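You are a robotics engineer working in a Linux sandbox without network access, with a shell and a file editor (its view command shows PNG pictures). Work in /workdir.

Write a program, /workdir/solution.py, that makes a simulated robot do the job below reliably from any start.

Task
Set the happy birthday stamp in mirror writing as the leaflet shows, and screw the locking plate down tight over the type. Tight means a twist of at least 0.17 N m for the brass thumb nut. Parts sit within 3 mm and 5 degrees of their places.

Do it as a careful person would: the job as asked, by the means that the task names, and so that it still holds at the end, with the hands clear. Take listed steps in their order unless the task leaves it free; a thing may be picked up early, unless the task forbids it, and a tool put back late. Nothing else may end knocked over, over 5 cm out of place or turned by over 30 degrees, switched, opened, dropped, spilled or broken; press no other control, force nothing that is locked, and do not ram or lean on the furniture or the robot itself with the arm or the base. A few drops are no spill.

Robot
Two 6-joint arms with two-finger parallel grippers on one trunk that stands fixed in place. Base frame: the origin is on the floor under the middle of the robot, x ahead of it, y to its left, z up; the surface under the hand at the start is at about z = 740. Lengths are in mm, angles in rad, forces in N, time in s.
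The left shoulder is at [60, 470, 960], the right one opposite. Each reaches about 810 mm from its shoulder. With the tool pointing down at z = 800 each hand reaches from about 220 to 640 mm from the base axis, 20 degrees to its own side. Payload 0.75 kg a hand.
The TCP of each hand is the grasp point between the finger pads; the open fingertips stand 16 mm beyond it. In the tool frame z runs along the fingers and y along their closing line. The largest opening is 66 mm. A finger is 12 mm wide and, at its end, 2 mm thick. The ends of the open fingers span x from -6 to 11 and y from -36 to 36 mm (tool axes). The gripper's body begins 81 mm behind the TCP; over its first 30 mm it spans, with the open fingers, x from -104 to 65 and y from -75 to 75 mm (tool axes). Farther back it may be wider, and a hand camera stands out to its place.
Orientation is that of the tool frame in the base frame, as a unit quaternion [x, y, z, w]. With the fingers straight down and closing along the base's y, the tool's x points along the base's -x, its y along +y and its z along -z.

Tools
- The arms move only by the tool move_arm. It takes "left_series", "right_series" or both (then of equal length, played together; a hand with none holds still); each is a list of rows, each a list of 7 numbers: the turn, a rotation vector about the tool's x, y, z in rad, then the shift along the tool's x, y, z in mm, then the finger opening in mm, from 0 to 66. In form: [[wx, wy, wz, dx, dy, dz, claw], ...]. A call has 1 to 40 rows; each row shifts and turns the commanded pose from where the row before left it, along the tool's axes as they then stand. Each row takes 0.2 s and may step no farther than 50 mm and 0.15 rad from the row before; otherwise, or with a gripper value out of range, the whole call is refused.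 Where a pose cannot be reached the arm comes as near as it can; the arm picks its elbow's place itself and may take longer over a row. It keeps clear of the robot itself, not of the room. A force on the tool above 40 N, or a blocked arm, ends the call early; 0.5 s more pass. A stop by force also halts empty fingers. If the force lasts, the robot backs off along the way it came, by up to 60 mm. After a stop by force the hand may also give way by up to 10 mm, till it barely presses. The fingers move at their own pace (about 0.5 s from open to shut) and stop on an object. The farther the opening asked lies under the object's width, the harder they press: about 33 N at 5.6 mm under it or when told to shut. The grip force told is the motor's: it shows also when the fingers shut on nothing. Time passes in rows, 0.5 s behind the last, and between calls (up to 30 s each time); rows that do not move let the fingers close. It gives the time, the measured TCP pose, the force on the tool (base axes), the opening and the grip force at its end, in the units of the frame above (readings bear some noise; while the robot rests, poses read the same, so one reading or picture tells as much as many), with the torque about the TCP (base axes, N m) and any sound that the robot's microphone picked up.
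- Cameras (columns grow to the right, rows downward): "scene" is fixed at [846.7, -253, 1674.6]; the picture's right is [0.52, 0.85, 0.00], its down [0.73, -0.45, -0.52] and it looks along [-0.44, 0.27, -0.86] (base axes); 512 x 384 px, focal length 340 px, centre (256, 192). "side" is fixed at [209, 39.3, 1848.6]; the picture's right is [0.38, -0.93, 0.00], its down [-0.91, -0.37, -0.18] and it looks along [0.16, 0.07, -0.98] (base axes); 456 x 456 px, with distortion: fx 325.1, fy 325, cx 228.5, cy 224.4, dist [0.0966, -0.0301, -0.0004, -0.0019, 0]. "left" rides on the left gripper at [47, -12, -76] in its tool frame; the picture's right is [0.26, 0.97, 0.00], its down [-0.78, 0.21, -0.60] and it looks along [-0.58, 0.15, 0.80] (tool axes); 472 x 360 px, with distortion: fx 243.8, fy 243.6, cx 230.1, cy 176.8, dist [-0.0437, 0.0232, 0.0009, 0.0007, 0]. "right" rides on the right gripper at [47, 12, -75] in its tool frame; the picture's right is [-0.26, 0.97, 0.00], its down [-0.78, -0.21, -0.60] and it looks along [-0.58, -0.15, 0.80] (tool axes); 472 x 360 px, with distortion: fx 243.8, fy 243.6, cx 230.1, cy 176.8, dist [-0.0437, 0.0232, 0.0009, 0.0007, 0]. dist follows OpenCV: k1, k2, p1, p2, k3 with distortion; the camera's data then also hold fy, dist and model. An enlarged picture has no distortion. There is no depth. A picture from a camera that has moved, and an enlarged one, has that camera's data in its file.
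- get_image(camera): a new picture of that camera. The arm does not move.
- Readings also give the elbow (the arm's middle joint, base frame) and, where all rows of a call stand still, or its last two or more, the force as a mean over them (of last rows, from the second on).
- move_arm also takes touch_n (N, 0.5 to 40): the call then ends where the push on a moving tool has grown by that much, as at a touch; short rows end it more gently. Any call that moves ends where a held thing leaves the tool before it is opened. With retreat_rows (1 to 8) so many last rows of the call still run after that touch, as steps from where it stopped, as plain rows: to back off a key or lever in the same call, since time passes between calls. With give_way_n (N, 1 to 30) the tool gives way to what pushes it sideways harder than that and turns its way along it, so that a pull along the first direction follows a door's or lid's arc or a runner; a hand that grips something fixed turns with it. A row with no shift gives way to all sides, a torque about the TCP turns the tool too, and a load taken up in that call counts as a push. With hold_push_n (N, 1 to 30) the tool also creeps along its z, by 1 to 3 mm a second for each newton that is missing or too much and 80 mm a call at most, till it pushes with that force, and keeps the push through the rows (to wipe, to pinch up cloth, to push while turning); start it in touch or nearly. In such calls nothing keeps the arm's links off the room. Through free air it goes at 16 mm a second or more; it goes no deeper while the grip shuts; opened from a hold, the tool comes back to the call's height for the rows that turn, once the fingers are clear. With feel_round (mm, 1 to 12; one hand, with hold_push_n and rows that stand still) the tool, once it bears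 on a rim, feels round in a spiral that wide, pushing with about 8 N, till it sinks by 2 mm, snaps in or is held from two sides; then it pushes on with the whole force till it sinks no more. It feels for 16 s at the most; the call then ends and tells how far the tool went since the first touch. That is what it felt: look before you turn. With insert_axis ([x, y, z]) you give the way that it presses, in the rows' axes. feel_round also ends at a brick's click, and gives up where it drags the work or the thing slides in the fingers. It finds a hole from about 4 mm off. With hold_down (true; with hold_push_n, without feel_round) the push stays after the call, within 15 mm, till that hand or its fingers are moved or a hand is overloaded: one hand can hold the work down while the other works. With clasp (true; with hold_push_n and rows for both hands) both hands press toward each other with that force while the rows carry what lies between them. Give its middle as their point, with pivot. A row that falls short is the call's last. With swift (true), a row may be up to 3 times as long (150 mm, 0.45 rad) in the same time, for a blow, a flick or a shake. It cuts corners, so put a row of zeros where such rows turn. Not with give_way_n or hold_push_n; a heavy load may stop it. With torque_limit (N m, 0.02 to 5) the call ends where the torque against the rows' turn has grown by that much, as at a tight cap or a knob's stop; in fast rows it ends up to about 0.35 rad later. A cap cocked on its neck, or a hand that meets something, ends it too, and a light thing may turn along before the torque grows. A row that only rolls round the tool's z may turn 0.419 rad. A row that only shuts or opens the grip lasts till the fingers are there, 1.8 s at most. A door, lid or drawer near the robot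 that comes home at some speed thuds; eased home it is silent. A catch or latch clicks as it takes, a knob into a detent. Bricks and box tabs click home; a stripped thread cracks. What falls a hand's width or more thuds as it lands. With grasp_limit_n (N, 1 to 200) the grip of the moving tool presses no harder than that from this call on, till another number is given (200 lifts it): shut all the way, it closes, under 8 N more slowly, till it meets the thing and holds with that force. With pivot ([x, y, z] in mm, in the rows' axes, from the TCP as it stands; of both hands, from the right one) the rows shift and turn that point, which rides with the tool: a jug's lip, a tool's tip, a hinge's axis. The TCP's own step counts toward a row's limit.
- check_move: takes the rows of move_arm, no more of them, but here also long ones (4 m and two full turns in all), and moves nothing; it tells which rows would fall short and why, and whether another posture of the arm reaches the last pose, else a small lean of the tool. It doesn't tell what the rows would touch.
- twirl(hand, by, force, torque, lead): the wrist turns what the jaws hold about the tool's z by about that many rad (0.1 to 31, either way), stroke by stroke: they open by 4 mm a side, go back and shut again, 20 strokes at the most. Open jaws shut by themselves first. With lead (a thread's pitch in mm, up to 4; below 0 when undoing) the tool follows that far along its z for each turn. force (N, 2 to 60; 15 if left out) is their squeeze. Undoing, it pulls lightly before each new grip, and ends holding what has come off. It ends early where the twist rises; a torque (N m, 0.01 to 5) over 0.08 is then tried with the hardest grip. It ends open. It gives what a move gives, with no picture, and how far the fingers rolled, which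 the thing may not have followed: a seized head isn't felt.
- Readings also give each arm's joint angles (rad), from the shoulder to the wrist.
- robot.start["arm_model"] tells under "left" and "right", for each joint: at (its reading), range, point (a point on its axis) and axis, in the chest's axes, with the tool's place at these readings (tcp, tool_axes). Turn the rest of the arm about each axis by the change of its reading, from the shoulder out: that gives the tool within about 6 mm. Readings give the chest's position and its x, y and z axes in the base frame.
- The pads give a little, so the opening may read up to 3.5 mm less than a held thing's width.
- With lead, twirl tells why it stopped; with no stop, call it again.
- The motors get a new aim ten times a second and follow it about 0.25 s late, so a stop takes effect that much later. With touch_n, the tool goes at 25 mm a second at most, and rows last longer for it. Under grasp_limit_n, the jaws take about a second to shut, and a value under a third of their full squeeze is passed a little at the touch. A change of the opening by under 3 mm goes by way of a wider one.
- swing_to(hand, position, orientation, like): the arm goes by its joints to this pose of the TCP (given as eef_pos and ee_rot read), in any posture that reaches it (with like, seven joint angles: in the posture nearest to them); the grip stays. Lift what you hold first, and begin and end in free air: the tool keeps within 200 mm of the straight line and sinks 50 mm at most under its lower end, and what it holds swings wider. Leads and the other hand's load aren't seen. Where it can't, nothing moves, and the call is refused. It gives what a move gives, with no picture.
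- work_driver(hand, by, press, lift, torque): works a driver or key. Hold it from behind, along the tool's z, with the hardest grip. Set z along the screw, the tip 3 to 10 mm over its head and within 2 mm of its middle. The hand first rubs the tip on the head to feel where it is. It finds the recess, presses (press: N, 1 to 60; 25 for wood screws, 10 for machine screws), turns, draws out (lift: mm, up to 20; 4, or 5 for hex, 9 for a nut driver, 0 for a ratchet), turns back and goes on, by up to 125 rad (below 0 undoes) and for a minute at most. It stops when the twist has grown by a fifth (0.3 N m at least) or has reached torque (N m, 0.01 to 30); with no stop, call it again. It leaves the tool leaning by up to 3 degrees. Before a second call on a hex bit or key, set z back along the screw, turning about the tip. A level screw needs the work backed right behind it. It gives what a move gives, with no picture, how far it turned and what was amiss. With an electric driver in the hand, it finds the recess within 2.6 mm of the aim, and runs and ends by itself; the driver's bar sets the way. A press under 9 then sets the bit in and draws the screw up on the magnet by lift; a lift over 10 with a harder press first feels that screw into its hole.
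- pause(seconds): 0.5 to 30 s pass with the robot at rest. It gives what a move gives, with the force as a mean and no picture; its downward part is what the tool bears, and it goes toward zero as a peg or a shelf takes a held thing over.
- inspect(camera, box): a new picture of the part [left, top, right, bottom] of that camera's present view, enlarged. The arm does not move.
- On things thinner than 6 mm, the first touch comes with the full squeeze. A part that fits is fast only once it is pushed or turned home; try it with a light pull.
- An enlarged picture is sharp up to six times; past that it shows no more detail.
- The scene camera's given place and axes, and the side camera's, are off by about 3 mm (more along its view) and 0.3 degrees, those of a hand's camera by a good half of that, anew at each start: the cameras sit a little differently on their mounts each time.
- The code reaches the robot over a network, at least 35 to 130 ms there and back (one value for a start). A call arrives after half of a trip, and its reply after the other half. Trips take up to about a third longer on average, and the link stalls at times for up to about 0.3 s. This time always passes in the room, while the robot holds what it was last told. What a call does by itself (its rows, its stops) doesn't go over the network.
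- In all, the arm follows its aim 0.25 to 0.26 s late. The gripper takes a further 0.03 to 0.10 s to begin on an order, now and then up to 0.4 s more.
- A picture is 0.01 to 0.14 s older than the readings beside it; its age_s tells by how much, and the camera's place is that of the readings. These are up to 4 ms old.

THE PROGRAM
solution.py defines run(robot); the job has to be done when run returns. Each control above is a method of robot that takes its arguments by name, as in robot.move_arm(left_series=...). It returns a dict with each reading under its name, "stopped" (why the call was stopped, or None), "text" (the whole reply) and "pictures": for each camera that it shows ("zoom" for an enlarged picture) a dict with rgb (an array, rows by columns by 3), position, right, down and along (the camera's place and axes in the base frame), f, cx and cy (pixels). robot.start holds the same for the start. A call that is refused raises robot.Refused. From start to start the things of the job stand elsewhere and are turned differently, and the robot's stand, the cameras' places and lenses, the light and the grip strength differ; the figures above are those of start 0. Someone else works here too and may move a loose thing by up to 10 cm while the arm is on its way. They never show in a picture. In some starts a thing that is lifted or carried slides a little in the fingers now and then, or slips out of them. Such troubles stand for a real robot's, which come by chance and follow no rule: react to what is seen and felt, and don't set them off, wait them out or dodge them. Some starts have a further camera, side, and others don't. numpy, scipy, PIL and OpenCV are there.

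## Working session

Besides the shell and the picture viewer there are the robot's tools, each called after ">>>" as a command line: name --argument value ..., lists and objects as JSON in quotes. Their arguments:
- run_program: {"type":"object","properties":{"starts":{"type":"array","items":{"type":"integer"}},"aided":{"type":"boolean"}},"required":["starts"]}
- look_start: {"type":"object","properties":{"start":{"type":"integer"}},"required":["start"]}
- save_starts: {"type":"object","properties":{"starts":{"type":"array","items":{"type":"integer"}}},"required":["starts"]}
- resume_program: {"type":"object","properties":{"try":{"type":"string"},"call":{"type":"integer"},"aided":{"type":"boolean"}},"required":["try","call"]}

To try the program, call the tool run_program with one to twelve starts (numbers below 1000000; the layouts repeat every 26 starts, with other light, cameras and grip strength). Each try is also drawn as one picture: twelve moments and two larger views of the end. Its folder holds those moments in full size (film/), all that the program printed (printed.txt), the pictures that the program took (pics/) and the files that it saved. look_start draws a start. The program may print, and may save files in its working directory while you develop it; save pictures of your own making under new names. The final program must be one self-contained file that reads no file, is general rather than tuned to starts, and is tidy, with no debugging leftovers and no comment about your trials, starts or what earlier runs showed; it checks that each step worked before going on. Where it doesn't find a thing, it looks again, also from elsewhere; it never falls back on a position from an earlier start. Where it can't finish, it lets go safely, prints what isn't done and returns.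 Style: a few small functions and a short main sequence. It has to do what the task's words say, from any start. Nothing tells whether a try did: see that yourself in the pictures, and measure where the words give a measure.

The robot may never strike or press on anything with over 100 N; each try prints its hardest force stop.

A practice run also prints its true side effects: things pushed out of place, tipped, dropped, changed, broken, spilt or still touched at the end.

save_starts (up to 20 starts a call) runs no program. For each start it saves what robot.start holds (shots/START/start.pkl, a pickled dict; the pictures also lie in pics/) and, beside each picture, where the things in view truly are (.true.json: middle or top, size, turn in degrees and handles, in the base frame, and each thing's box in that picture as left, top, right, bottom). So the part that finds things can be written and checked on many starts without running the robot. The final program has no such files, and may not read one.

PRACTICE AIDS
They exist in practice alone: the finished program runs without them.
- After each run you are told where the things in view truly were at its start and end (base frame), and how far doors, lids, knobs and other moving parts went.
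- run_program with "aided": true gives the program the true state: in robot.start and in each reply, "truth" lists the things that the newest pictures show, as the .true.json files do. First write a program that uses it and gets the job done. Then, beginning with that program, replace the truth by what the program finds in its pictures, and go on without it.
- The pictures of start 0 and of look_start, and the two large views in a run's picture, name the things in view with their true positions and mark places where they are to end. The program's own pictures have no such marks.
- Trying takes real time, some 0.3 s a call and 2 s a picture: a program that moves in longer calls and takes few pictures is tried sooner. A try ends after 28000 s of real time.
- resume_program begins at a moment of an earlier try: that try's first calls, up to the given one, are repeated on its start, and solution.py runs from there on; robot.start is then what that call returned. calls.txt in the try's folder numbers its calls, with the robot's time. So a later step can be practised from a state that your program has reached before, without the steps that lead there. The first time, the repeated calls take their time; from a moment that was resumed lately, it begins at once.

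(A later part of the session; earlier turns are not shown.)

```bash
cd /workdir && ls && wc -l src/*.py dbg.py main.py solution.py && cat mk.sh && cat main.py && cat dbg.py
```

```text
an1.py
an10.py
an11.py
an12.py
an13.py
an14.py
an15.py
an16.py
an17.py
an18.py
an19.py
an2.py
an20.py
an21.py
an22.py
an23.py
an24.py
an25.py
an26.py
an27.py
an28.py
an29.py
an3.py
an30.py
an31.py
an32.py
an33.py
an34.py
an35.py
an36.py
an37.py
an4.py
an40.py
an41.py
an42.py
an43.py
an44.py
an45.py
an46.py
an47.py
an48.py
an5.py
an6.py
an7.py
an8.py
an9.py
bposes.pkl
cal.pkl
ck.py
data.pkl
dbg.py
dev.py
e1.py
e2.py
e3.py
e4.py
e5.py
e6.py
e7.py
ed.py
faces.pkl
lg.sh
lib
lint.py
log.txt
main.py
main_std.py
mk.sh
mock.py
mon.sh
mon.txt
mont.py
o1.txt
o2.txt
off.py
pics
plantest.py
plates.pkl
points.pkl
res18_1.pkl
res18_26.pkl
res18_29.pkl
res18_36.pkl
res18_38.pkl
res18_41.pkl
res18_42.pkl
runs
sh.py
shots
solution.py
src
src_bak030
src_bak032
start0
tw.py
v
    59 src/a_geom.py
   266 src/b_vision.py
    61 src/c_things.py
   207 src/d_arm.py
    99 src/e_calib.py
    82 src/f_find.py
   237 src/g_world.py
   161 src/h_plan.py
   421 src/i_skills.py
   233 src/j_main.py
    61 dbg.py
    15 main.py
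  1903 solution.py
  3805 total
#!/bin/sh
# mk.sh [run call]: dev build, optionally resuming from a checkpoint
cd /workdir; cat src/*.py dbg.py main.py > solution.py
if [ -n "$1" ]; then python -c "
import pickle,glob;P=pickle.load(open(glob.glob('runs/$1*')[0]+'/points.pkl','rb'));print('RESUME=(%r,%d)'%(P[$2],$2))" >> solution.py; else echo "RESUME=None" >> solution.py; fi
python -c "import solution"
@dev
def run(robot):
    bench=thaw(RESUME[0],robot,RESUME[1]) if RESUME else Bench(robot)
    try:
        if not RESUME: get_bearings(bench); survey(bench)
        if not any(p.shape is PLATE for p in bench.placed):
            set_types(bench)
            cover(bench)
        for x in STUDS:
            if not any(p.shape is NUT and p.pose[0,3]==x for p in bench.placed): screw_on(bench,x)
        lock(bench)
        print("DONE")
    except GaveUp as why:
        say("GAVEUP",why); print("GAVEUP",why)
    withdraw(bench)


import pickle, time
np.set_printoptions(precision=2,suppress=True,linewidth=200)
def draw(view,items,s=1):
    im=cv2.resize((255*(view.rgb[...,::-1]/255.)**.75*(.6+.4*view.open[...,None])).astype("u1"),None,fx=s,fy=s,interpolation=cv2.INTER_CUBIC)
    for (shape,pose),col in zip(items,[(0,255,0),(255,0,255),(255,255,0)]*20):
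        if pose is None: continue
        for u in shape.seen(view,pose)[1]:
            if abs(u).max()<3000: cv2.circle(im,tuple(int(x) for x in np.round(((u+.5)*s-.5)*8)),7,col,-1,cv2.LINE_AA,3)
    return im
def deg(M):
    x=untwist(M); return np.r_[x[:3],np.degrees(x[3:])]
def lite(v): return dict(jpg=cv2.imencode('.jpg',v.rgb,[cv2.IMWRITE_JPEG_QUALITY,97])[1],f=v.focal,cx=v.centre[0],cy=v.centre[1],pose=v.pose,png=cv2.imencode('.png',v.open)[1],blocks=list(v.blocks))
def full(d):
    if 'jpg' in d: d=dict(d,rgb=cv2.imdecode(d['jpg'],1),open=cv2.imdecode(d['png'],0))
    v=View(d,d['pose']); v.open=d['open'].copy(); v.blocks=list(d.get('blocks',[])); return v
LOG=[]; STATE={}; TEXT=[]
SHAPES=dict(TYPE=TYPE,NUT=NUT,HOLDER=HOLDER,PLATE=PLATE,WORK_BOARD=WORK_BOARD,LEAFLET=LEAFLET); SNAME={v:k for k,v in SHAPES.items()}
def note(tag,view,items,*more):
    LOG.append((tag,lite(view),[(SNAME.get(s) or (s.points.astype('f4'),s.ways.astype('f2'),s.signed,s.boxes),p) for s,p in items],*more))
def say(*a):
    TEXT.append(f"[{len(LOG)} t{STATE.get('t',0):.0f} c{STATE.get('n',0)}] "+" ".join(f"{x:.2f}" if isinstance(x,(float,np.floating)) else str(x) for x in a))
class Spy:
    def __init__(s,r): s.r=r; s.start=r.start; s.Refused=r.Refused
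    def __getattr__(s,n):
        def f(**k):
            STATE['n']=STATE.get('n',0)+1; x=getattr(s.r,n)(**k); STATE['t']=x.get('t',STATE.get('t',0)); STATE['last']=x
            odd=[l for l in x['text'].split('\n') if l.split(':')[0] not in x and 'icture' not in l and 'pics' not in l]
            if odd: say('TEXT',n,' | '.join(odd)[:400])
            return x
        return f
POINTS={}
def checkpoint(b):
    th=lambda T:[dict(vars(t),shape=SNAME[t.shape]) for t in T]
    d=dict(vars(b),robot=None,stamp=None,arms=[dict(vars(a),robot=None,lens=dict(a.lens,rgb=a.lens['rgb'].shape)) for a in b.arms],things=th(b.things),placed=th(b.placed),load=b.load and (b.arms.index(b.load[0]),th(b.load[1:])))
    POINTS[STATE['n']]=pickle.dumps(d); say("CHECKPOINT",STATE['n'])
def thaw(blob,robot,n):
    d=pickle.loads(blob); STATE['n']=n
    def obj(c,x): o=c.__new__(c); vars(o).update(x); return o
    th=lambda T:[obj(Thing,dict(dict(tries=0),**dict(t,shape=SHAPES[t['shape']]))) for t in T]
    b=obj(Bench,dict(d,robot=robot,things=th(d['things']),placed=th(d['placed']),arms=[obj(Arm,dict(a,robot=robot,lens=dict(a['lens'],rgb=np.zeros(a['lens']['rgb'],'u1')))) for a in d['arms']]))
    b.stamp=stamp_with([p for p in b.placed if p.shape is not NUT]); b.lost=d.get("lost",b.holder[:3,3]); b.known=d.get("known",0); b.doubts=d.get("doubts",[]); b.failures=d.get("failures",[])
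    if b.load: b.load=(b.arms[b.load[0]],th(b.load[1])[0])
    return b
def dev(f):
    def run(robot):
        import traceback
        try: f(Spy(robot))
        except Exception: TEXT.append(traceback.format_exc()); print(TEXT[-1][-260:])
        open('log.txt','w').write("\n".join(TEXT)+"\n"); pickle.dump(LOG,open('data.pkl','wb')); pickle.dump(POINTS,open('points.pkl','wb')); print("cpu",round(time.process_time()),"t",STATE.get('t'))
    return run
def shp(n):
    if isinstance(n,str): return SHAPES[n]
    o=Shape.__new__(Shape); o.outline=np.zeros(0,int); o.points,o.ways,o.signed,o.boxes=n[0].astype(float),n[1].astype(float),n[2],n[3]; o.corners=np.concatenate([corners_of(b) for b in o.boxes]); o.middle=(o.corners.min(0)+o.corners.max(0))/2; return o
def probe(bench,starts):
    for arm,x in studs(bench):
        arm.roll(starts[arm],0.4,40); centre_on_nut(bench,arm,x,NUT_SEAT); arm.grip(0); T=[]
        for k in range(7):
            arm.roll(arm.rolled()+0.03,0.06,0); T.append(round(arm.torque*100))
        say("  probe",arm.name,T)
```

>>> run_program --starts '[8,14,4,13,2,7,5,9,11,16]'

```text
start 8: the simulator could not run this start; take another

start 14: the simulator could not run this start; take another

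start 4: the simulator could not run this start; take another

start 13: the simulator could not run this start; take another

start 2: the simulator could not run this start; take another

start 7: the simulator could not run this start; take another

start 5: the simulator could not run this start; take another

start 9: the simulator could not run this start; take another

start 11: the simulator could not run this start; take another

start 16: the simulator could not run this start; take another
```

```bash
cd /workdir && ls -t runs | head -12 && df -h . | tail -1 && free -g && nproc && du -sh runs
```

```text
032_start13
032_start10
032_start2
032_start17
032_start6
032_start7
032_start3
032_start14
032_start4
032_start8
031_start7
031_start1
/dev/vda        252G  3.8G   78G   5% /
               total        used        free      shared  buff/cache   available
Mem:               3           0           3           0           0           3
Swap:              0           0           0
2
2.2G	runs
```

>>> look_start --start 9

```text
t: 0.0
left_eef_pos: [391.1, 290.6, 984.0]
left_ee_rot: [0.0, 1.0, 0.004, -0.009]
left_contact_force: [0.8, 0.4, 0.0]
left_wrist_torque: [-0.01, -0.01, 0.0]
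left_finger_gap: 66.0
left_grip_force: 0.1
left_joint angles: [0.496, 0.098, 0.0, 1.705, 0.002, 1.36, 0.494]
left_elbow: [136.7, 428.1, 1252.6]
right_eef_pos: [346.9, -59.1, 1007.6]
right_ee_rot: [-0.003, 1.0, -0.008, -0.008]
right_contact_force: [0.8, 0.2, 0.2]
right_wrist_torque: [-0.01, -0.01, 0.0]
right_finger_gap: 65.9
right_grip_force: 0.0
right_joint angles: [0.96, 0.545, 0.0, 0.955, 0.003, 1.665, 0.953]
right_elbow: [180.5, -302.5, 1186.4]
chest position: [-0.0, -0.1, 960.1]
chest axes: [[1.0, 0.0, 0.0], [0.0, 1.0, 0.0], [0.0, 0.0, 1.0]]
pictures: runs/034_start9/pics/000_scene.png, runs/034_start9/pics/000_right.png, runs/034_start9/pics/000_left.png, runs/034_start9/pics/000_side.png
```

>>> run_program --starts '[8,14,4,13,2,7,5,9,11,16]'

```text
start 8: the program ran to its end; ended at 2094 s after 934 calls; force stops 0; side effects: none; picture: runs/035_start8/film.png
truly, at the start (base frame, mm): greeting stamp holder middle [460.0, -15.0, 768.0], turned -90.0 degrees; leaf type middle [365.0, 94.0, 766.0], turned -166.0 degrees; flower type middle [521.0, 265.0, 766.0], turned -123.0 degrees; letter h type middle [520.0, 358.0, 747.0], turned -69.0 degrees; letter a type middle [525.0, 394.0, 757.0], turned -171.0 degrees; letter p type middle [375.0, 49.0, 766.0], turned -34.0 degrees; letter p type middle [626.0, 293.0, 766.0], turned 153.0 degrees; letter y type middle [374.0, 2.0, 766.0], turned 59.0 degrees; flower type middle [400.0, -92.0, 766.0], turned 7.0 degrees; leaf type middle [337.0, -55.0, 766.0], turned 136.0 degrees; letter b type middle [338.0, -139.0, 766.0], turned 143.0 degrees; letter i type middle [350.0, -296.0, 766.0], turned 117.0 degrees; letter r type middle [471.0, 239.0, 766.0], turned -65.0 degrees; letter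 t type middle [386.0, -150.0, 766.0], turned -25.0 degrees; letter h type middle [336.0, -413.0, 757.0], turned 69.0 degrees; letter d type middle [388.0, 360.0, 757.0], turned -100.0 degrees
truly, at the end (base frame, mm): greeting stamp holder middle [434.0, -13.0, 768.0], turned -78.0 degrees; leaf type middle [437.0, 57.0, 778.0], turned 102.0 degrees; flower type middle [441.0, 40.0, 778.0], turned 102.0 degrees; letter h type middle [416.0, -8.0, 778.0], turned 102.0 degrees; letter a type middle [409.0, 25.0, 778.0], turned -78.0 degrees; letter p type middle [451.0, -9.0, 778.0], turned -78.0 degrees; letter p type middle [448.0, 7.0, 778.0], turned -78.0 degrees; letter y type middle [444.0, 24.0, 778.0], turned -78.0 degrees; flower type middle [461.0, -59.0, 778.0], turned -78.0 degrees; leaf type middle [465.0, -75.0, 778.0], turned -78.0 degrees; letter b type middle [430.0, -74.0, 778.0], turned -78.0 degrees; letter i type middle [426.0, -58.0, 778.0], turned -78.0 degrees; letter r type middle [423.0, -41.0, 778.0], turned -79.0 degrees; letter t type middle [419.0, -25.0, 778.0], turned -78.0 degrees; letter h type middle [458.0, -43.0, 778.0], turned -78.0 degrees; letter d type middle [412.0, 9.0, 778.0], turned -78.0 degrees
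DONE
cpu 543 t 2094.1

start 14: the program ran to its end; ended at 1334 s after 660 calls; force stops 0; side effects: none; picture: runs/035_start14/film.png
truly, at the start (base frame, mm): greeting stamp holder middle [460.0, -15.0, 768.0], turned -90.0 degrees; leaf type middle [382.0, -55.0, 766.0], turned 94.0 degrees; flower type middle [374.0, 7.0, 766.0], turned 90.0 degrees; letter h type middle [611.0, 277.0, 766.0], turned -177.0 degrees; letter a type middle [358.0, 244.0, 766.0], turned -60.0 degrees; letter p type middle [375.0, -108.0, 766.0], turned 62.0 degrees; letter p type middle [444.0, 295.0, 766.0], turned 159.0 degrees; letter y type middle [493.0, -226.0, 766.0], turned 106.0 degrees; flower type middle [531.0, 396.0, 757.0], turned -81.0 degrees; leaf type middle [396.0, 394.0, 757.0], turned -91.0 degrees; letter b type middle [596.0, -275.0, 766.0], turned -155.0 degrees; letter i type middle [394.0, -387.0, 749.0], turned -22.0 degrees; letter r type middle [342.0, 158.0, 766.0], turned -47.0 degrees; letter t type middle [414.0, -402.0, 757.0], turned 114.0 degrees; letter h type middle [499.0, -307.0, 766.0], turned 168.0 degrees; letter d type middle [594.0, 336.0, 757.0], turned 92.0 degrees
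truly, at the end (base frame, mm): greeting stamp holder middle [465.0, -16.0, 768.0], turned -93.0 degrees; leaf type middle [478.0, -85.0, 778.0], turned -93.0 degrees; flower type middle [479.0, -68.0, 778.0], turned 87.0 degrees; letter h type middle [448.0, -7.0, 778.0], turned 87.0 degrees; letter a type middle [450.0, 27.0, 778.0], turned -93.0 degrees; letter p type middle [482.0, -17.0, 778.0], turned -94.0 degrees; letter p type middle [483.0, 0.0, 778.0], turned -93.0 degrees; letter y type middle [484.0, 17.0, 778.0], turned -93.0 degrees; flower type middle [485.0, 34.0, 778.0], turned -93.0 degrees; leaf type middle [486.0, 51.0, 778.0], turned 87.0 degrees; letter b type middle [445.0, -74.0, 778.0], turned -93.0 degrees; letter i type middle [446.0, -57.0, 778.0], turned 87.0 degrees; letter r type middle [446.0, -41.0, 778.0], turned -93.0 degrees; letter t type middle [447.0, -24.0, 778.0], turned -93.0 degrees; letter h type middle [480.0, -51.0, 778.0], turned -93.0 degrees; letter d type middle [449.0, 10.0, 778.0], turned -93.0 degrees
GAVEUP a nut is not to be seen on its stud
cpu 250 t 1333.9

start 4: the program ran to its end; ended at 1766 s after 868 calls; force stops 0; side effects: none; picture: runs/035_start4/film.png
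truly, at the start (base frame, mm): greeting stamp holder middle [460.0, 35.0, 768.0], turned -90.0 degrees; leaf type middle [539.0, 245.0, 766.0], turned 76.0 degrees; flower type middle [339.0, 141.0, 766.0], turned -43.0 degrees; letter h type middle [410.0, 417.0, 757.0], turned 92.0 degrees; letter a type middle [505.0, 371.0, 766.0], turned 101.0 degrees; letter p type middle [399.0, 14.0, 766.0], turned 39.0 degrees; letter p type middle [394.0, 365.0, 766.0], turned 18.0 degrees; letter y type middle [429.0, -153.0, 766.0], turned -68.0 degrees; flower type middle [446.0, 462.0, 757.0], turned -86.0 degrees; leaf type middle [408.0, 250.0, 766.0], turned 165.0 degrees; letter b type middle [407.0, -346.0, 749.0], turned -173.0 degrees; letter i type middle [631.0, -140.0, 766.0], turned -119.0 degrees; letter r type middle [529.0, 6.0, 766.0], turned -173.0 degrees; letter t type middle [643.0, -28.0, 766.0], turned -171.0 degrees; letter h type middle [528.0, -273.0, 766.0], turned 155.0 degrees; letter d type middle [300.0, 246.0, 757.0], turned 129.0 degrees
truly, at the end (base frame, mm): greeting stamp holder middle [477.0, 14.0, 768.0], turned -88.0 degrees; leaf type middle [491.0, 83.0, 778.0], turned -88.0 degrees; flower type middle [496.0, -35.0, 778.0], turned -88.0 degrees; letter h type middle [495.0, -18.0, 778.0], turned -88.0 degrees; letter a type middle [495.0, -2.0, 778.0], turned -88.0 degrees; letter p type middle [493.0, 32.0, 778.0], turned -88.0 degrees; letter p type middle [494.0, 15.0, 778.0], turned -88.0 degrees; letter y type middle [492.0, 49.0, 778.0], turned -88.0 degrees; flower type middle [492.0, 66.0, 778.0], turned 92.0 degrees; leaf type middle [497.0, -52.0, 778.0], turned 92.0 degrees; letter b type middle [463.0,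 -45.0, 778.0], turned -88.0 degrees; letter i type middle [462.0, -28.0, 778.0], turned -88.0 degrees; letter r type middle [461.0, -11.0, 778.0], turned -88.0 degrees; letter t type middle [460.0, 6.0, 778.0], turned -88.0 degrees; letter h type middle [459.0, 23.0, 778.0], turned -88.0 degrees; letter d type middle [459.0, 39.0, 778.0], turned -88.0 degrees
DONE
cpu 428 t 1765.7

start 13: the program ran to its end; ended at 1372 s after 682 calls; force stops 0; side effects: none; picture: runs/035_start13/film.png
truly, at the start (base frame, mm): greeting stamp holder middle [460.0, -15.0, 768.0], turned -90.0 degrees; leaf type middle [384.0, -97.0, 766.0], turned 160.0 degrees; flower type middle [558.0, 372.0, 757.0], turned -68.0 degrees; letter h type middle [333.0, 155.0, 766.0], turned -162.0 degrees; letter a type middle [635.0, 138.0, 766.0], turned -169.0 degrees; letter p type middle [318.0, -351.0, 757.0], turned -149.0 degrees; letter p type middle [640.0, 203.0, 766.0], turned 49.0 degrees; letter y type middle [309.0, 23.0, 757.0], turned 3.0 degrees; flower type middle [454.0, 184.0, 766.0], turned 38.0 degrees; leaf type middle [573.0, 267.0, 766.0], turned 0.0 degrees; letter b type middle [541.0, -210.0, 766.0], turned 145.0 degrees; letter i type middle [340.0, -172.0, 766.0], turned 106.0 degrees; letter r type middle [500.0, 210.0, 766.0], turned -22.0 degrees; letter t type middle [358.0, -57.0, 766.0], turned 119.0 degrees; letter h type middle [305.0, -130.0, 757.0], turned 84.0 degrees; letter d type middle [586.0, 317.0, 766.0], turned 103.0 degrees
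truly, at the end (base frame, mm): greeting stamp holder middle [455.0, -11.0, 768.0], turned -96.0 degrees; leaf type middle [466.0, -81.0, 778.0], turned -96.0 degrees; flower type middle [478.0, 37.0, 778.0], turned -96.0 degrees; letter h type middle [440.0, -1.0, 778.0], turned 84.0 degrees; letter a type middle [443.0, 33.0, 778.0], turned -96.0 degrees; letter p type middle [473.0, -13.0, 778.0], turned -96.0 degrees; letter p type middle [474.0, 4.0, 778.0], turned -96.0 degrees; letter y type middle [476.0, 21.0, 778.0], turned -96.0 degrees; flower type middle [467.0, -64.0, 778.0], turned -96.0 degrees; leaf type middle [480.0, 54.0, 778.0], turned -96.0 degrees; letter b type middle [433.0, -69.0, 778.0], turned -96.0 degrees; letter i type middle [434.0, -52.0, 778.0], turned -96.0 degrees; letter r type middle [436.0, -35.0, 778.0], turned -96.0 degrees; letter t type middle [438.0, -18.0, 778.0], turned -96.0 degrees; letter h type middle [469.0, -47.0, 778.0], turned 84.0 degrees; letter d type middle [441.0, 16.0, 778.0], turned -96.0 degrees
GAVEUP a nut is not to be seen on its stud
cpu 253 t 1372.4

start 2: the program ran to its end; ended at 1726 s after 919 calls; force stops 0; side effects: none; picture: runs/035_start2/film.png
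truly, at the start (base frame, mm): greeting stamp holder middle [460.0, 35.0, 768.0], turned -90.0 degrees; leaf type middle [347.0, 275.0, 766.0], turned 169.0 degrees; flower type middle [546.0, 333.0, 766.0], turned -41.0 degrees; letter h type middle [339.0, 211.0, 766.0], turned -34.0 degrees; letter a type middle [391.0, 453.0, 757.0], turned -160.0 degrees; letter p type middle [556.0, -269.0, 766.0], turned 146.0 degrees; letter p type middle [337.0, 92.0, 766.0], turned 82.0 degrees; letter y type middle [344.0, -194.0, 766.0], turned 56.0 degrees; flower type middle [518.0, -32.0, 766.0], turned 13.0 degrees; leaf type middle [511.0, 433.0, 757.0], turned -103.0 degrees; letter b type middle [413.0, -317.0, 757.0], turned -73.0 degrees; letter i type middle [536.0, 26.0, 766.0], turned 105.0 degrees; letter r type middle [607.0, 284.0, 766.0], turned 25.0 degrees; letter t type middle [303.0, -45.0, 757.0], turned 55.0 degrees; letter h type middle [548.0, -170.0, 766.0], turned -23.0 degrees; letter d type middle [390.0, 166.0, 766.0], turned -65.0 degrees
truly, at the end (base frame, mm): greeting stamp holder middle [424.0, 60.0, 768.0], turned -96.0 degrees; leaf type middle [433.0, -9.0, 778.0], turned 84.0 degrees; flower type middle [447.0, 109.0, 778.0], turned 84.0 degrees; letter h type middle [438.0, 25.0, 778.0], turned 84.0 degrees; letter a type middle [440.0, 42.0, 778.0], turned -96.0 degrees; letter p type middle [444.0, 75.0, 778.0], turned -96.0 degrees; letter p type middle [442.0, 59.0, 778.0], turned -96.0 degrees; letter y type middle [415.0, 122.0, 778.0], turned -96.0 degrees; flower type middle [436.0, 8.0, 778.0], turned 84.0 degrees; leaf type middle [449.0, 126.0, 778.0], turned 83.0 degrees; letter b type middle [401.0, 3.0, 778.0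], turned -97.0 degrees; letter i type middle [403.0, 20.0, 778.0], turned 84.0 degrees; letter r type middle [405.0, 37.0, 778.0], turned -96.0 degrees; letter t type middle [407.0, 54.0, 778.0], turned -96.0 degrees; letter h type middle [409.0, 71.0, 778.0], turned 84.0 degrees; letter d type middle [411.0, 88.0, 778.0], turned -96.0 degrees
GAVEUP the nuts are not sure to be tight
cpu 315 t 1726.1

start 7: the program ran to its end; ended at 1377 s after 680 calls; force stops 0; side effects: none; picture: runs/035_start7/film.png
truly, at the start (base frame, mm): greeting stamp holder middle [397.0, -36.0, 768.0], turned -101.0 degrees; leaf type middle [423.0, 270.0, 766.0], turned -135.0 degrees; flower type middle [458.0, 196.0, 766.0], turned -76.0 degrees; letter h type middle [317.0, 210.0, 757.0], turned -175.0 degrees; letter a type middle [329.0, 362.0, 757.0], turned -133.0 degrees; letter p type middle [548.0, -194.0, 766.0], turned -5.0 degrees; letter p type middle [436.0, 355.0, 747.0], turned -174.0 degrees; letter y type middle [527.0, 7.0, 766.0], turned -95.0 degrees; flower type middle [300.0, 81.0, 757.0], turned 43.0 degrees; leaf type middle [601.0, 223.0, 766.0], turned -50.0 degrees; letter b type middle [449.0, -341.0, 766.0], turned -23.0 degrees; letter i type middle [452.0, -232.0, 766.0], turned 127.0 degrees; letter r type middle [591.0, 286.0, 766.0], turned -21.0 degrees; letter t type middle [515.0, -142.0, 766.0], turned -178.0 degrees; letter h type middle [504.0, -390.0, 757.0], turned 12.0 degrees; letter d type middle [684.0, 259.0, 747.0], turned 51.0 degrees
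truly, at the end (base frame, mm): greeting stamp holder middle [390.0, -30.0, 768.0], turned -102.0 degrees; leaf type middle [393.0, -99.0, 778.0], turned 78.0 degrees; flower type middle [417.0, 17.0, 778.0], turned 78.0 degrees; letter h type middle [375.0, -18.0, 778.0], turned 78.0 degrees; letter a type middle [382.0, 15.0, 778.0], turned -102.0 degrees; letter p type middle [407.0, -33.0, 778.0], turned -102.0 degrees; letter p type middle [410.0, -16.0, 778.0], turned -102.0 degrees; letter y type middle [386.0, 32.0, 778.0], turned -102.0 degrees; flower type middle [396.0, -83.0, 778.0], turned -102.0 degrees; leaf type middle [421.0, 33.0, 778.0], turned -102.0 degrees; letter b type middle [362.0, -84.0, 778.0], turned -102.0 degrees; letter i type middle [365.0, -68.0, 778.0], turned 78.0 degrees; letter r type middle [368.0, -51.0, 778.0], turned -102.0 degrees; letter t type middle [372.0, -34.0, 778.0], turned -102.0 degrees; letter h type middle [400.0, -67.0, 778.0], turned 78.0 degrees; letter d type middle [379.0, -1.0, 778.0], turned -102.0 degrees
DONE
cpu 251 t 1377.1

start 5: the program ran to its end; ended at 1376 s after 599 calls; force stops 0; side effects: none; picture: runs/035_start5/film.png
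truly, at the start (base frame, mm): greeting stamp holder middle [410.0, -15.0, 768.0], turned -90.0 degrees; leaf type middle [484.0, -43.0, 766.0], turned 109.0 degrees; flower type middle [472.0, 88.0, 766.0], turned 35.0 degrees; letter h type middle [507.0, 328.0, 756.0], turned 90.0 degrees; letter a type middle [591.0, 156.0, 766.0], turned -140.0 degrees; letter p type middle [486.0, -98.0, 766.0], turned 36.0 degrees; letter p type middle [331.0, 213.0, 766.0], turned -25.0 degrees; letter y type middle [293.0, -117.0, 766.0], turned 88.0 degrees; flower type middle [333.0, -140.0, 766.0], turned -64.0 degrees; leaf type middle [255.0, 237.0, 749.0], turned 105.0 degrees; letter b type middle [583.0, -186.0, 766.0], turned 90.0 degrees; letter i type middle [273.0, -402.0, 757.0], turned 160.0 degrees; letter r type middle [405.0, 375.0, 757.0], turned -175.0 degrees; letter t type middle [469.0, -341.0, 766.0], turned 115.0 degrees; letter h type middle [545.0, -282.0, 766.0], turned 48.0 degrees; letter d type middle [384.0, 353.0, 747.0], turned -71.0 degrees
truly, at the end (base frame, mm): greeting stamp holder middle [419.0, 2.0, 768.0], turned -90.0 degrees; leaf type middle [435.0, -66.0, 778.0], turned 90.0 degrees; flower type middle [436.0, 53.0, 778.0], turned -91.0 degrees; letter h type middle [507.0, 328.0, 755.0], turned 90.0 degrees; letter a type middle [591.0, 156.0, 766.0], turned -140.0 degrees; letter p type middle [436.0, -2.0, 779.0], turned -90.0 degrees; letter p type middle [437.0, 14.0, 779.0], turned -90.0 degrees; letter y type middle [421.0, 29.0, 776.0], turned -56.0 degrees; flower type middle [435.0, -49.0, 778.0], turned 90.0 degrees; leaf type middle [341.0, -5.0, 766.0], turned 1.0 degrees; letter b type middle [402.0, -59.0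, 778.0], turned -90.0 degrees; letter i type middle [402.0, -43.0, 779.0], turned 90.0 degrees; letter r type middle [402.0, -27.0, 779.0], turned -90.0 degrees; letter t type middle [403.0, -6.0, 778.0], turned -90.0 degrees; letter h type middle [436.0, -34.0, 778.0], turned -90.0 degrees; letter d type middle [311.0, 144.0, 756.0], turned -150.0 degrees
GAVEUP the H could not be taken
cpu 482 t 1376.2

start 9: the program ran to its end; ended at 1352 s after 667 calls; force stops 0; side effects: none; picture: runs/035_start9/film.png
truly, at the start (base frame, mm): greeting stamp holder middle [422.0, 3.0, 768.0], turned 92.0 degrees; leaf type middle [264.0, 130.0, 757.0], turned -85.0 degrees; flower type middle [352.0, 206.0, 766.0], turned 121.0 degrees; letter h type middle [480.0, 248.0, 766.0], turned 162.0 degrees; letter a type middle [548.0, 197.0, 766.0], turned 147.0 degrees; letter p type middle [343.0, -386.0, 757.0], turned 31.0 degrees; letter p type middle [317.0, 363.0, 757.0], turned 76.0 degrees; letter y type middle [299.0, -71.0, 766.0], turned 5.0 degrees; flower type middle [489.0, 322.0, 766.0], turned -5.0 degrees; leaf type middle [583.0, 144.0, 766.0], turned 137.0 degrees; letter b type middle [293.0, -129.0, 766.0], turned -33.0 degrees; letter i type middle [317.0, -220.0, 766.0], turned -61.0 degrees; letter r type middle [507.0, 191.0, 766.0], turned 116.0 degrees; letter t type middle [467.0, -352.0, 766.0], turned 33.0 degrees; letter h type middle [332.0, -116.0, 766.0], turned -166.0 degrees; letter d type middle [253.0, 252.0, 747.0], turned -4.0 degrees
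truly, at the end (base frame, mm): greeting stamp holder middle [410.0, 0.0, 768.0], turned 88.0 degrees; leaf type middle [395.0, 68.0, 778.0], turned 88.0 degrees; flower type middle [394.0, 51.0, 778.0], turned 88.0 degrees; letter h type middle [394.0, 34.0, 778.0], turned 88.0 degrees; letter a type middle [425.0, -44.0, 778.0], turned 88.0 degrees; letter p type middle [392.0, -16.0, 778.0], turned 88.0 degrees; letter p type middle [392.0, 0.0, 778.0], turned 88.0 degrees; letter y type middle [424.0, -61.0, 778.0], turned 88.0 degrees; flower type middle [390.0, -50.0, 778.0], turned -92.0 degrees; leaf type middle [390.0, -68.0, 778.0], turned 88.0 degrees; letter b type middle [429.0, 58.0, 778.0], turned 88.0 degrees; letter i type middle [428.0, 41.0, 778.0], turned 88.0 degrees; letter r type middle [428.0, 24.0, 778.0], turned 87.0 degrees; letter t type middle [427.0, 8.0, 778.0], turned 88.0 degrees; letter h type middle [426.0, -9.0, 778.0], turned -92.0 degrees; letter d type middle [425.0, -26.0, 778.0], turned 88.0 degrees
DONE
cpu 264 t 1352.1

start 11: the program ran to its end; ended at 1340 s after 673 calls; force stops 0; side effects: none; picture: runs/035_start11/film.png
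truly, at the start (base frame, mm): greeting stamp holder middle [445.0, 13.0, 768.0], turned -90.0 degrees; leaf type middle [332.0, 225.0, 766.0], turned -23.0 degrees; flower type middle [550.0, 328.0, 766.0], turned -29.0 degrees; letter h type middle [501.0, 263.0, 766.0], turned 172.0 degrees; letter a type middle [432.0, 213.0, 766.0], turned -45.0 degrees; letter p type middle [542.0, -141.0, 766.0], turned -114.0 degrees; letter p type middle [343.0, 338.0, 766.0], turned -146.0 degrees; letter y type middle [398.0, -297.0, 766.0], turned 122.0 degrees; flower type middle [321.0, 60.0, 766.0], turned 71.0 degrees; leaf type middle [373.0, 93.0, 766.0], turned -135.0 degrees; letter b type middle [511.0, -279.0, 766.0], turned 97.0 degrees; letter i type middle [329.0, -91.0, 766.0], turned -96.0 degrees; letter r type middle [506.0, 114.0, 766.0], turned 156.0 degrees; letter t type middle [627.0, 47.0, 766.0], turned 3.0 degrees; letter h type middle [321.0, -161.0, 766.0], turned 36.0 degrees; letter d type middle [658.0, 313.0, 749.0], turned -82.0 degrees
truly, at the end (base frame, mm): greeting stamp holder middle [433.0, 24.0, 768.0], turned -93.0 degrees; leaf type middle [453.0, 91.0, 778.0], turned 88.0 degrees; flower type middle [452.0, 74.0, 778.0], turned -92.0 degrees; letter h type middle [416.0, 33.0, 778.0], turned 87.0 degrees; letter a type middle [418.0, 67.0, 778.0], turned -93.0 degrees; letter p type middle [450.0, 40.0, 778.0], turned -93.0 degrees; letter p type middle [450.0, 23.0, 778.0], turned -93.0 degrees; letter y type middle [418.0, 84.0, 778.0], turned -92.0 degrees; flower type middle [448.0, -28.0, 778.0], turned 88.0 degrees; leaf type middle [447.0, -45.0, 778.0], turned -92.0 degrees; letter b type middle [414.0, -35.0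, 778.0], turned -92.0 degrees; letter i type middle [415.0, -18.0, 778.0], turned -92.0 degrees; letter r type middle [415.0, -1.0, 778.0], turned -92.0 degrees; letter t type middle [416.0, 16.0, 778.0], turned -93.0 degrees; letter h type middle [449.0, -11.0, 778.0], turned 87.0 degrees; letter d type middle [417.0, 50.0, 778.0], turned -93.0 degrees
GAVEUP a nut is not to be seen on its stud
cpu 268 t 1340.4

start 16: the program ran to its end; ended at 1378 s after 644 calls; force stops 0; side effects: none; picture: runs/035_start16/film.png
truly, at the start (base frame, mm): greeting stamp holder middle [410.0, -15.0, 768.0], turned -90.0 degrees; leaf type middle [253.0, 103.0, 747.0], turned 42.0 degrees; flower type middle [248.0, 44.0, 747.0], turned -165.0 degrees; letter h type middle [381.0, 363.0, 757.0], turned 37.0 degrees; letter a type middle [372.0, 178.0, 766.0], turned -57.0 degrees; letter p type middle [525.0, -309.0, 766.0], turned -74.0 degrees; letter p type middle [484.0, -54.0, 766.0], turned 5.0 degrees; letter y type middle [263.0, -225.0, 757.0], turned -105.0 degrees; flower type middle [527.0, 186.0, 766.0], turned -101.0 degrees; leaf type middle [284.0, -31.0, 766.0], turned -35.0 degrees; letter b type middle [332.0, -81.0, 766.0], turned 19.0 degrees; letter i type middle [441.0, -257.0, 766.0], turned 84.0 degrees; letter r type middle [390.0, 249.0, 766.0], turned -10.0 degrees; letter t type middle [526.0, -254.0, 766.0], turned -154.0 degrees; letter h type middle [484.0, -217.0, 766.0], turned -119.0 degrees; letter d type middle [452.0, 204.0, 766.0], turned -80.0 degrees
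truly, at the end (base frame, mm): greeting stamp holder middle [394.0, -20.0, 768.0], turned -92.0 degrees; leaf type middle [414.0, 48.0, 778.0], turned -92.0 degrees; flower type middle [414.0, 30.0, 778.0], turned 88.0 degrees; letter h type middle [378.0, -11.0, 778.0], turned -92.0 degrees; letter a type middle [379.0, 23.0, 778.0], turned -92.0 degrees; letter p type middle [411.0, -21.0, 778.0], turned -92.0 degrees; letter p type middle [412.0, -4.0, 778.0], turned -92.0 degrees; letter y type middle [413.0, 13.0, 778.0], turned -92.0 degrees; flower type middle [409.0, -71.0, 778.0], turned -92.0 degrees; leaf type middle [409.0, -88.0, 778.0], turned 88.0 degrees; letter b type middle [375.0, -78.0, 778.0], turned -92.0 degrees; letter i type middle [376.0, -62.0, 778.0], turned -92.0 degrees; letter r type middle [376.0, -44.0, 778.0], turned -92.0 degrees; letter t type middle [377.0, -28.0, 778.0], turned -92.0 degrees; letter h type middle [410.0, -55.0, 778.0], turned 88.0 degrees; letter d type middle [378.0, 6.0, 778.0], turned -92.0 degrees
GAVEUP a nut is not to be seen on its stud
cpu 263 t 1378.2
```

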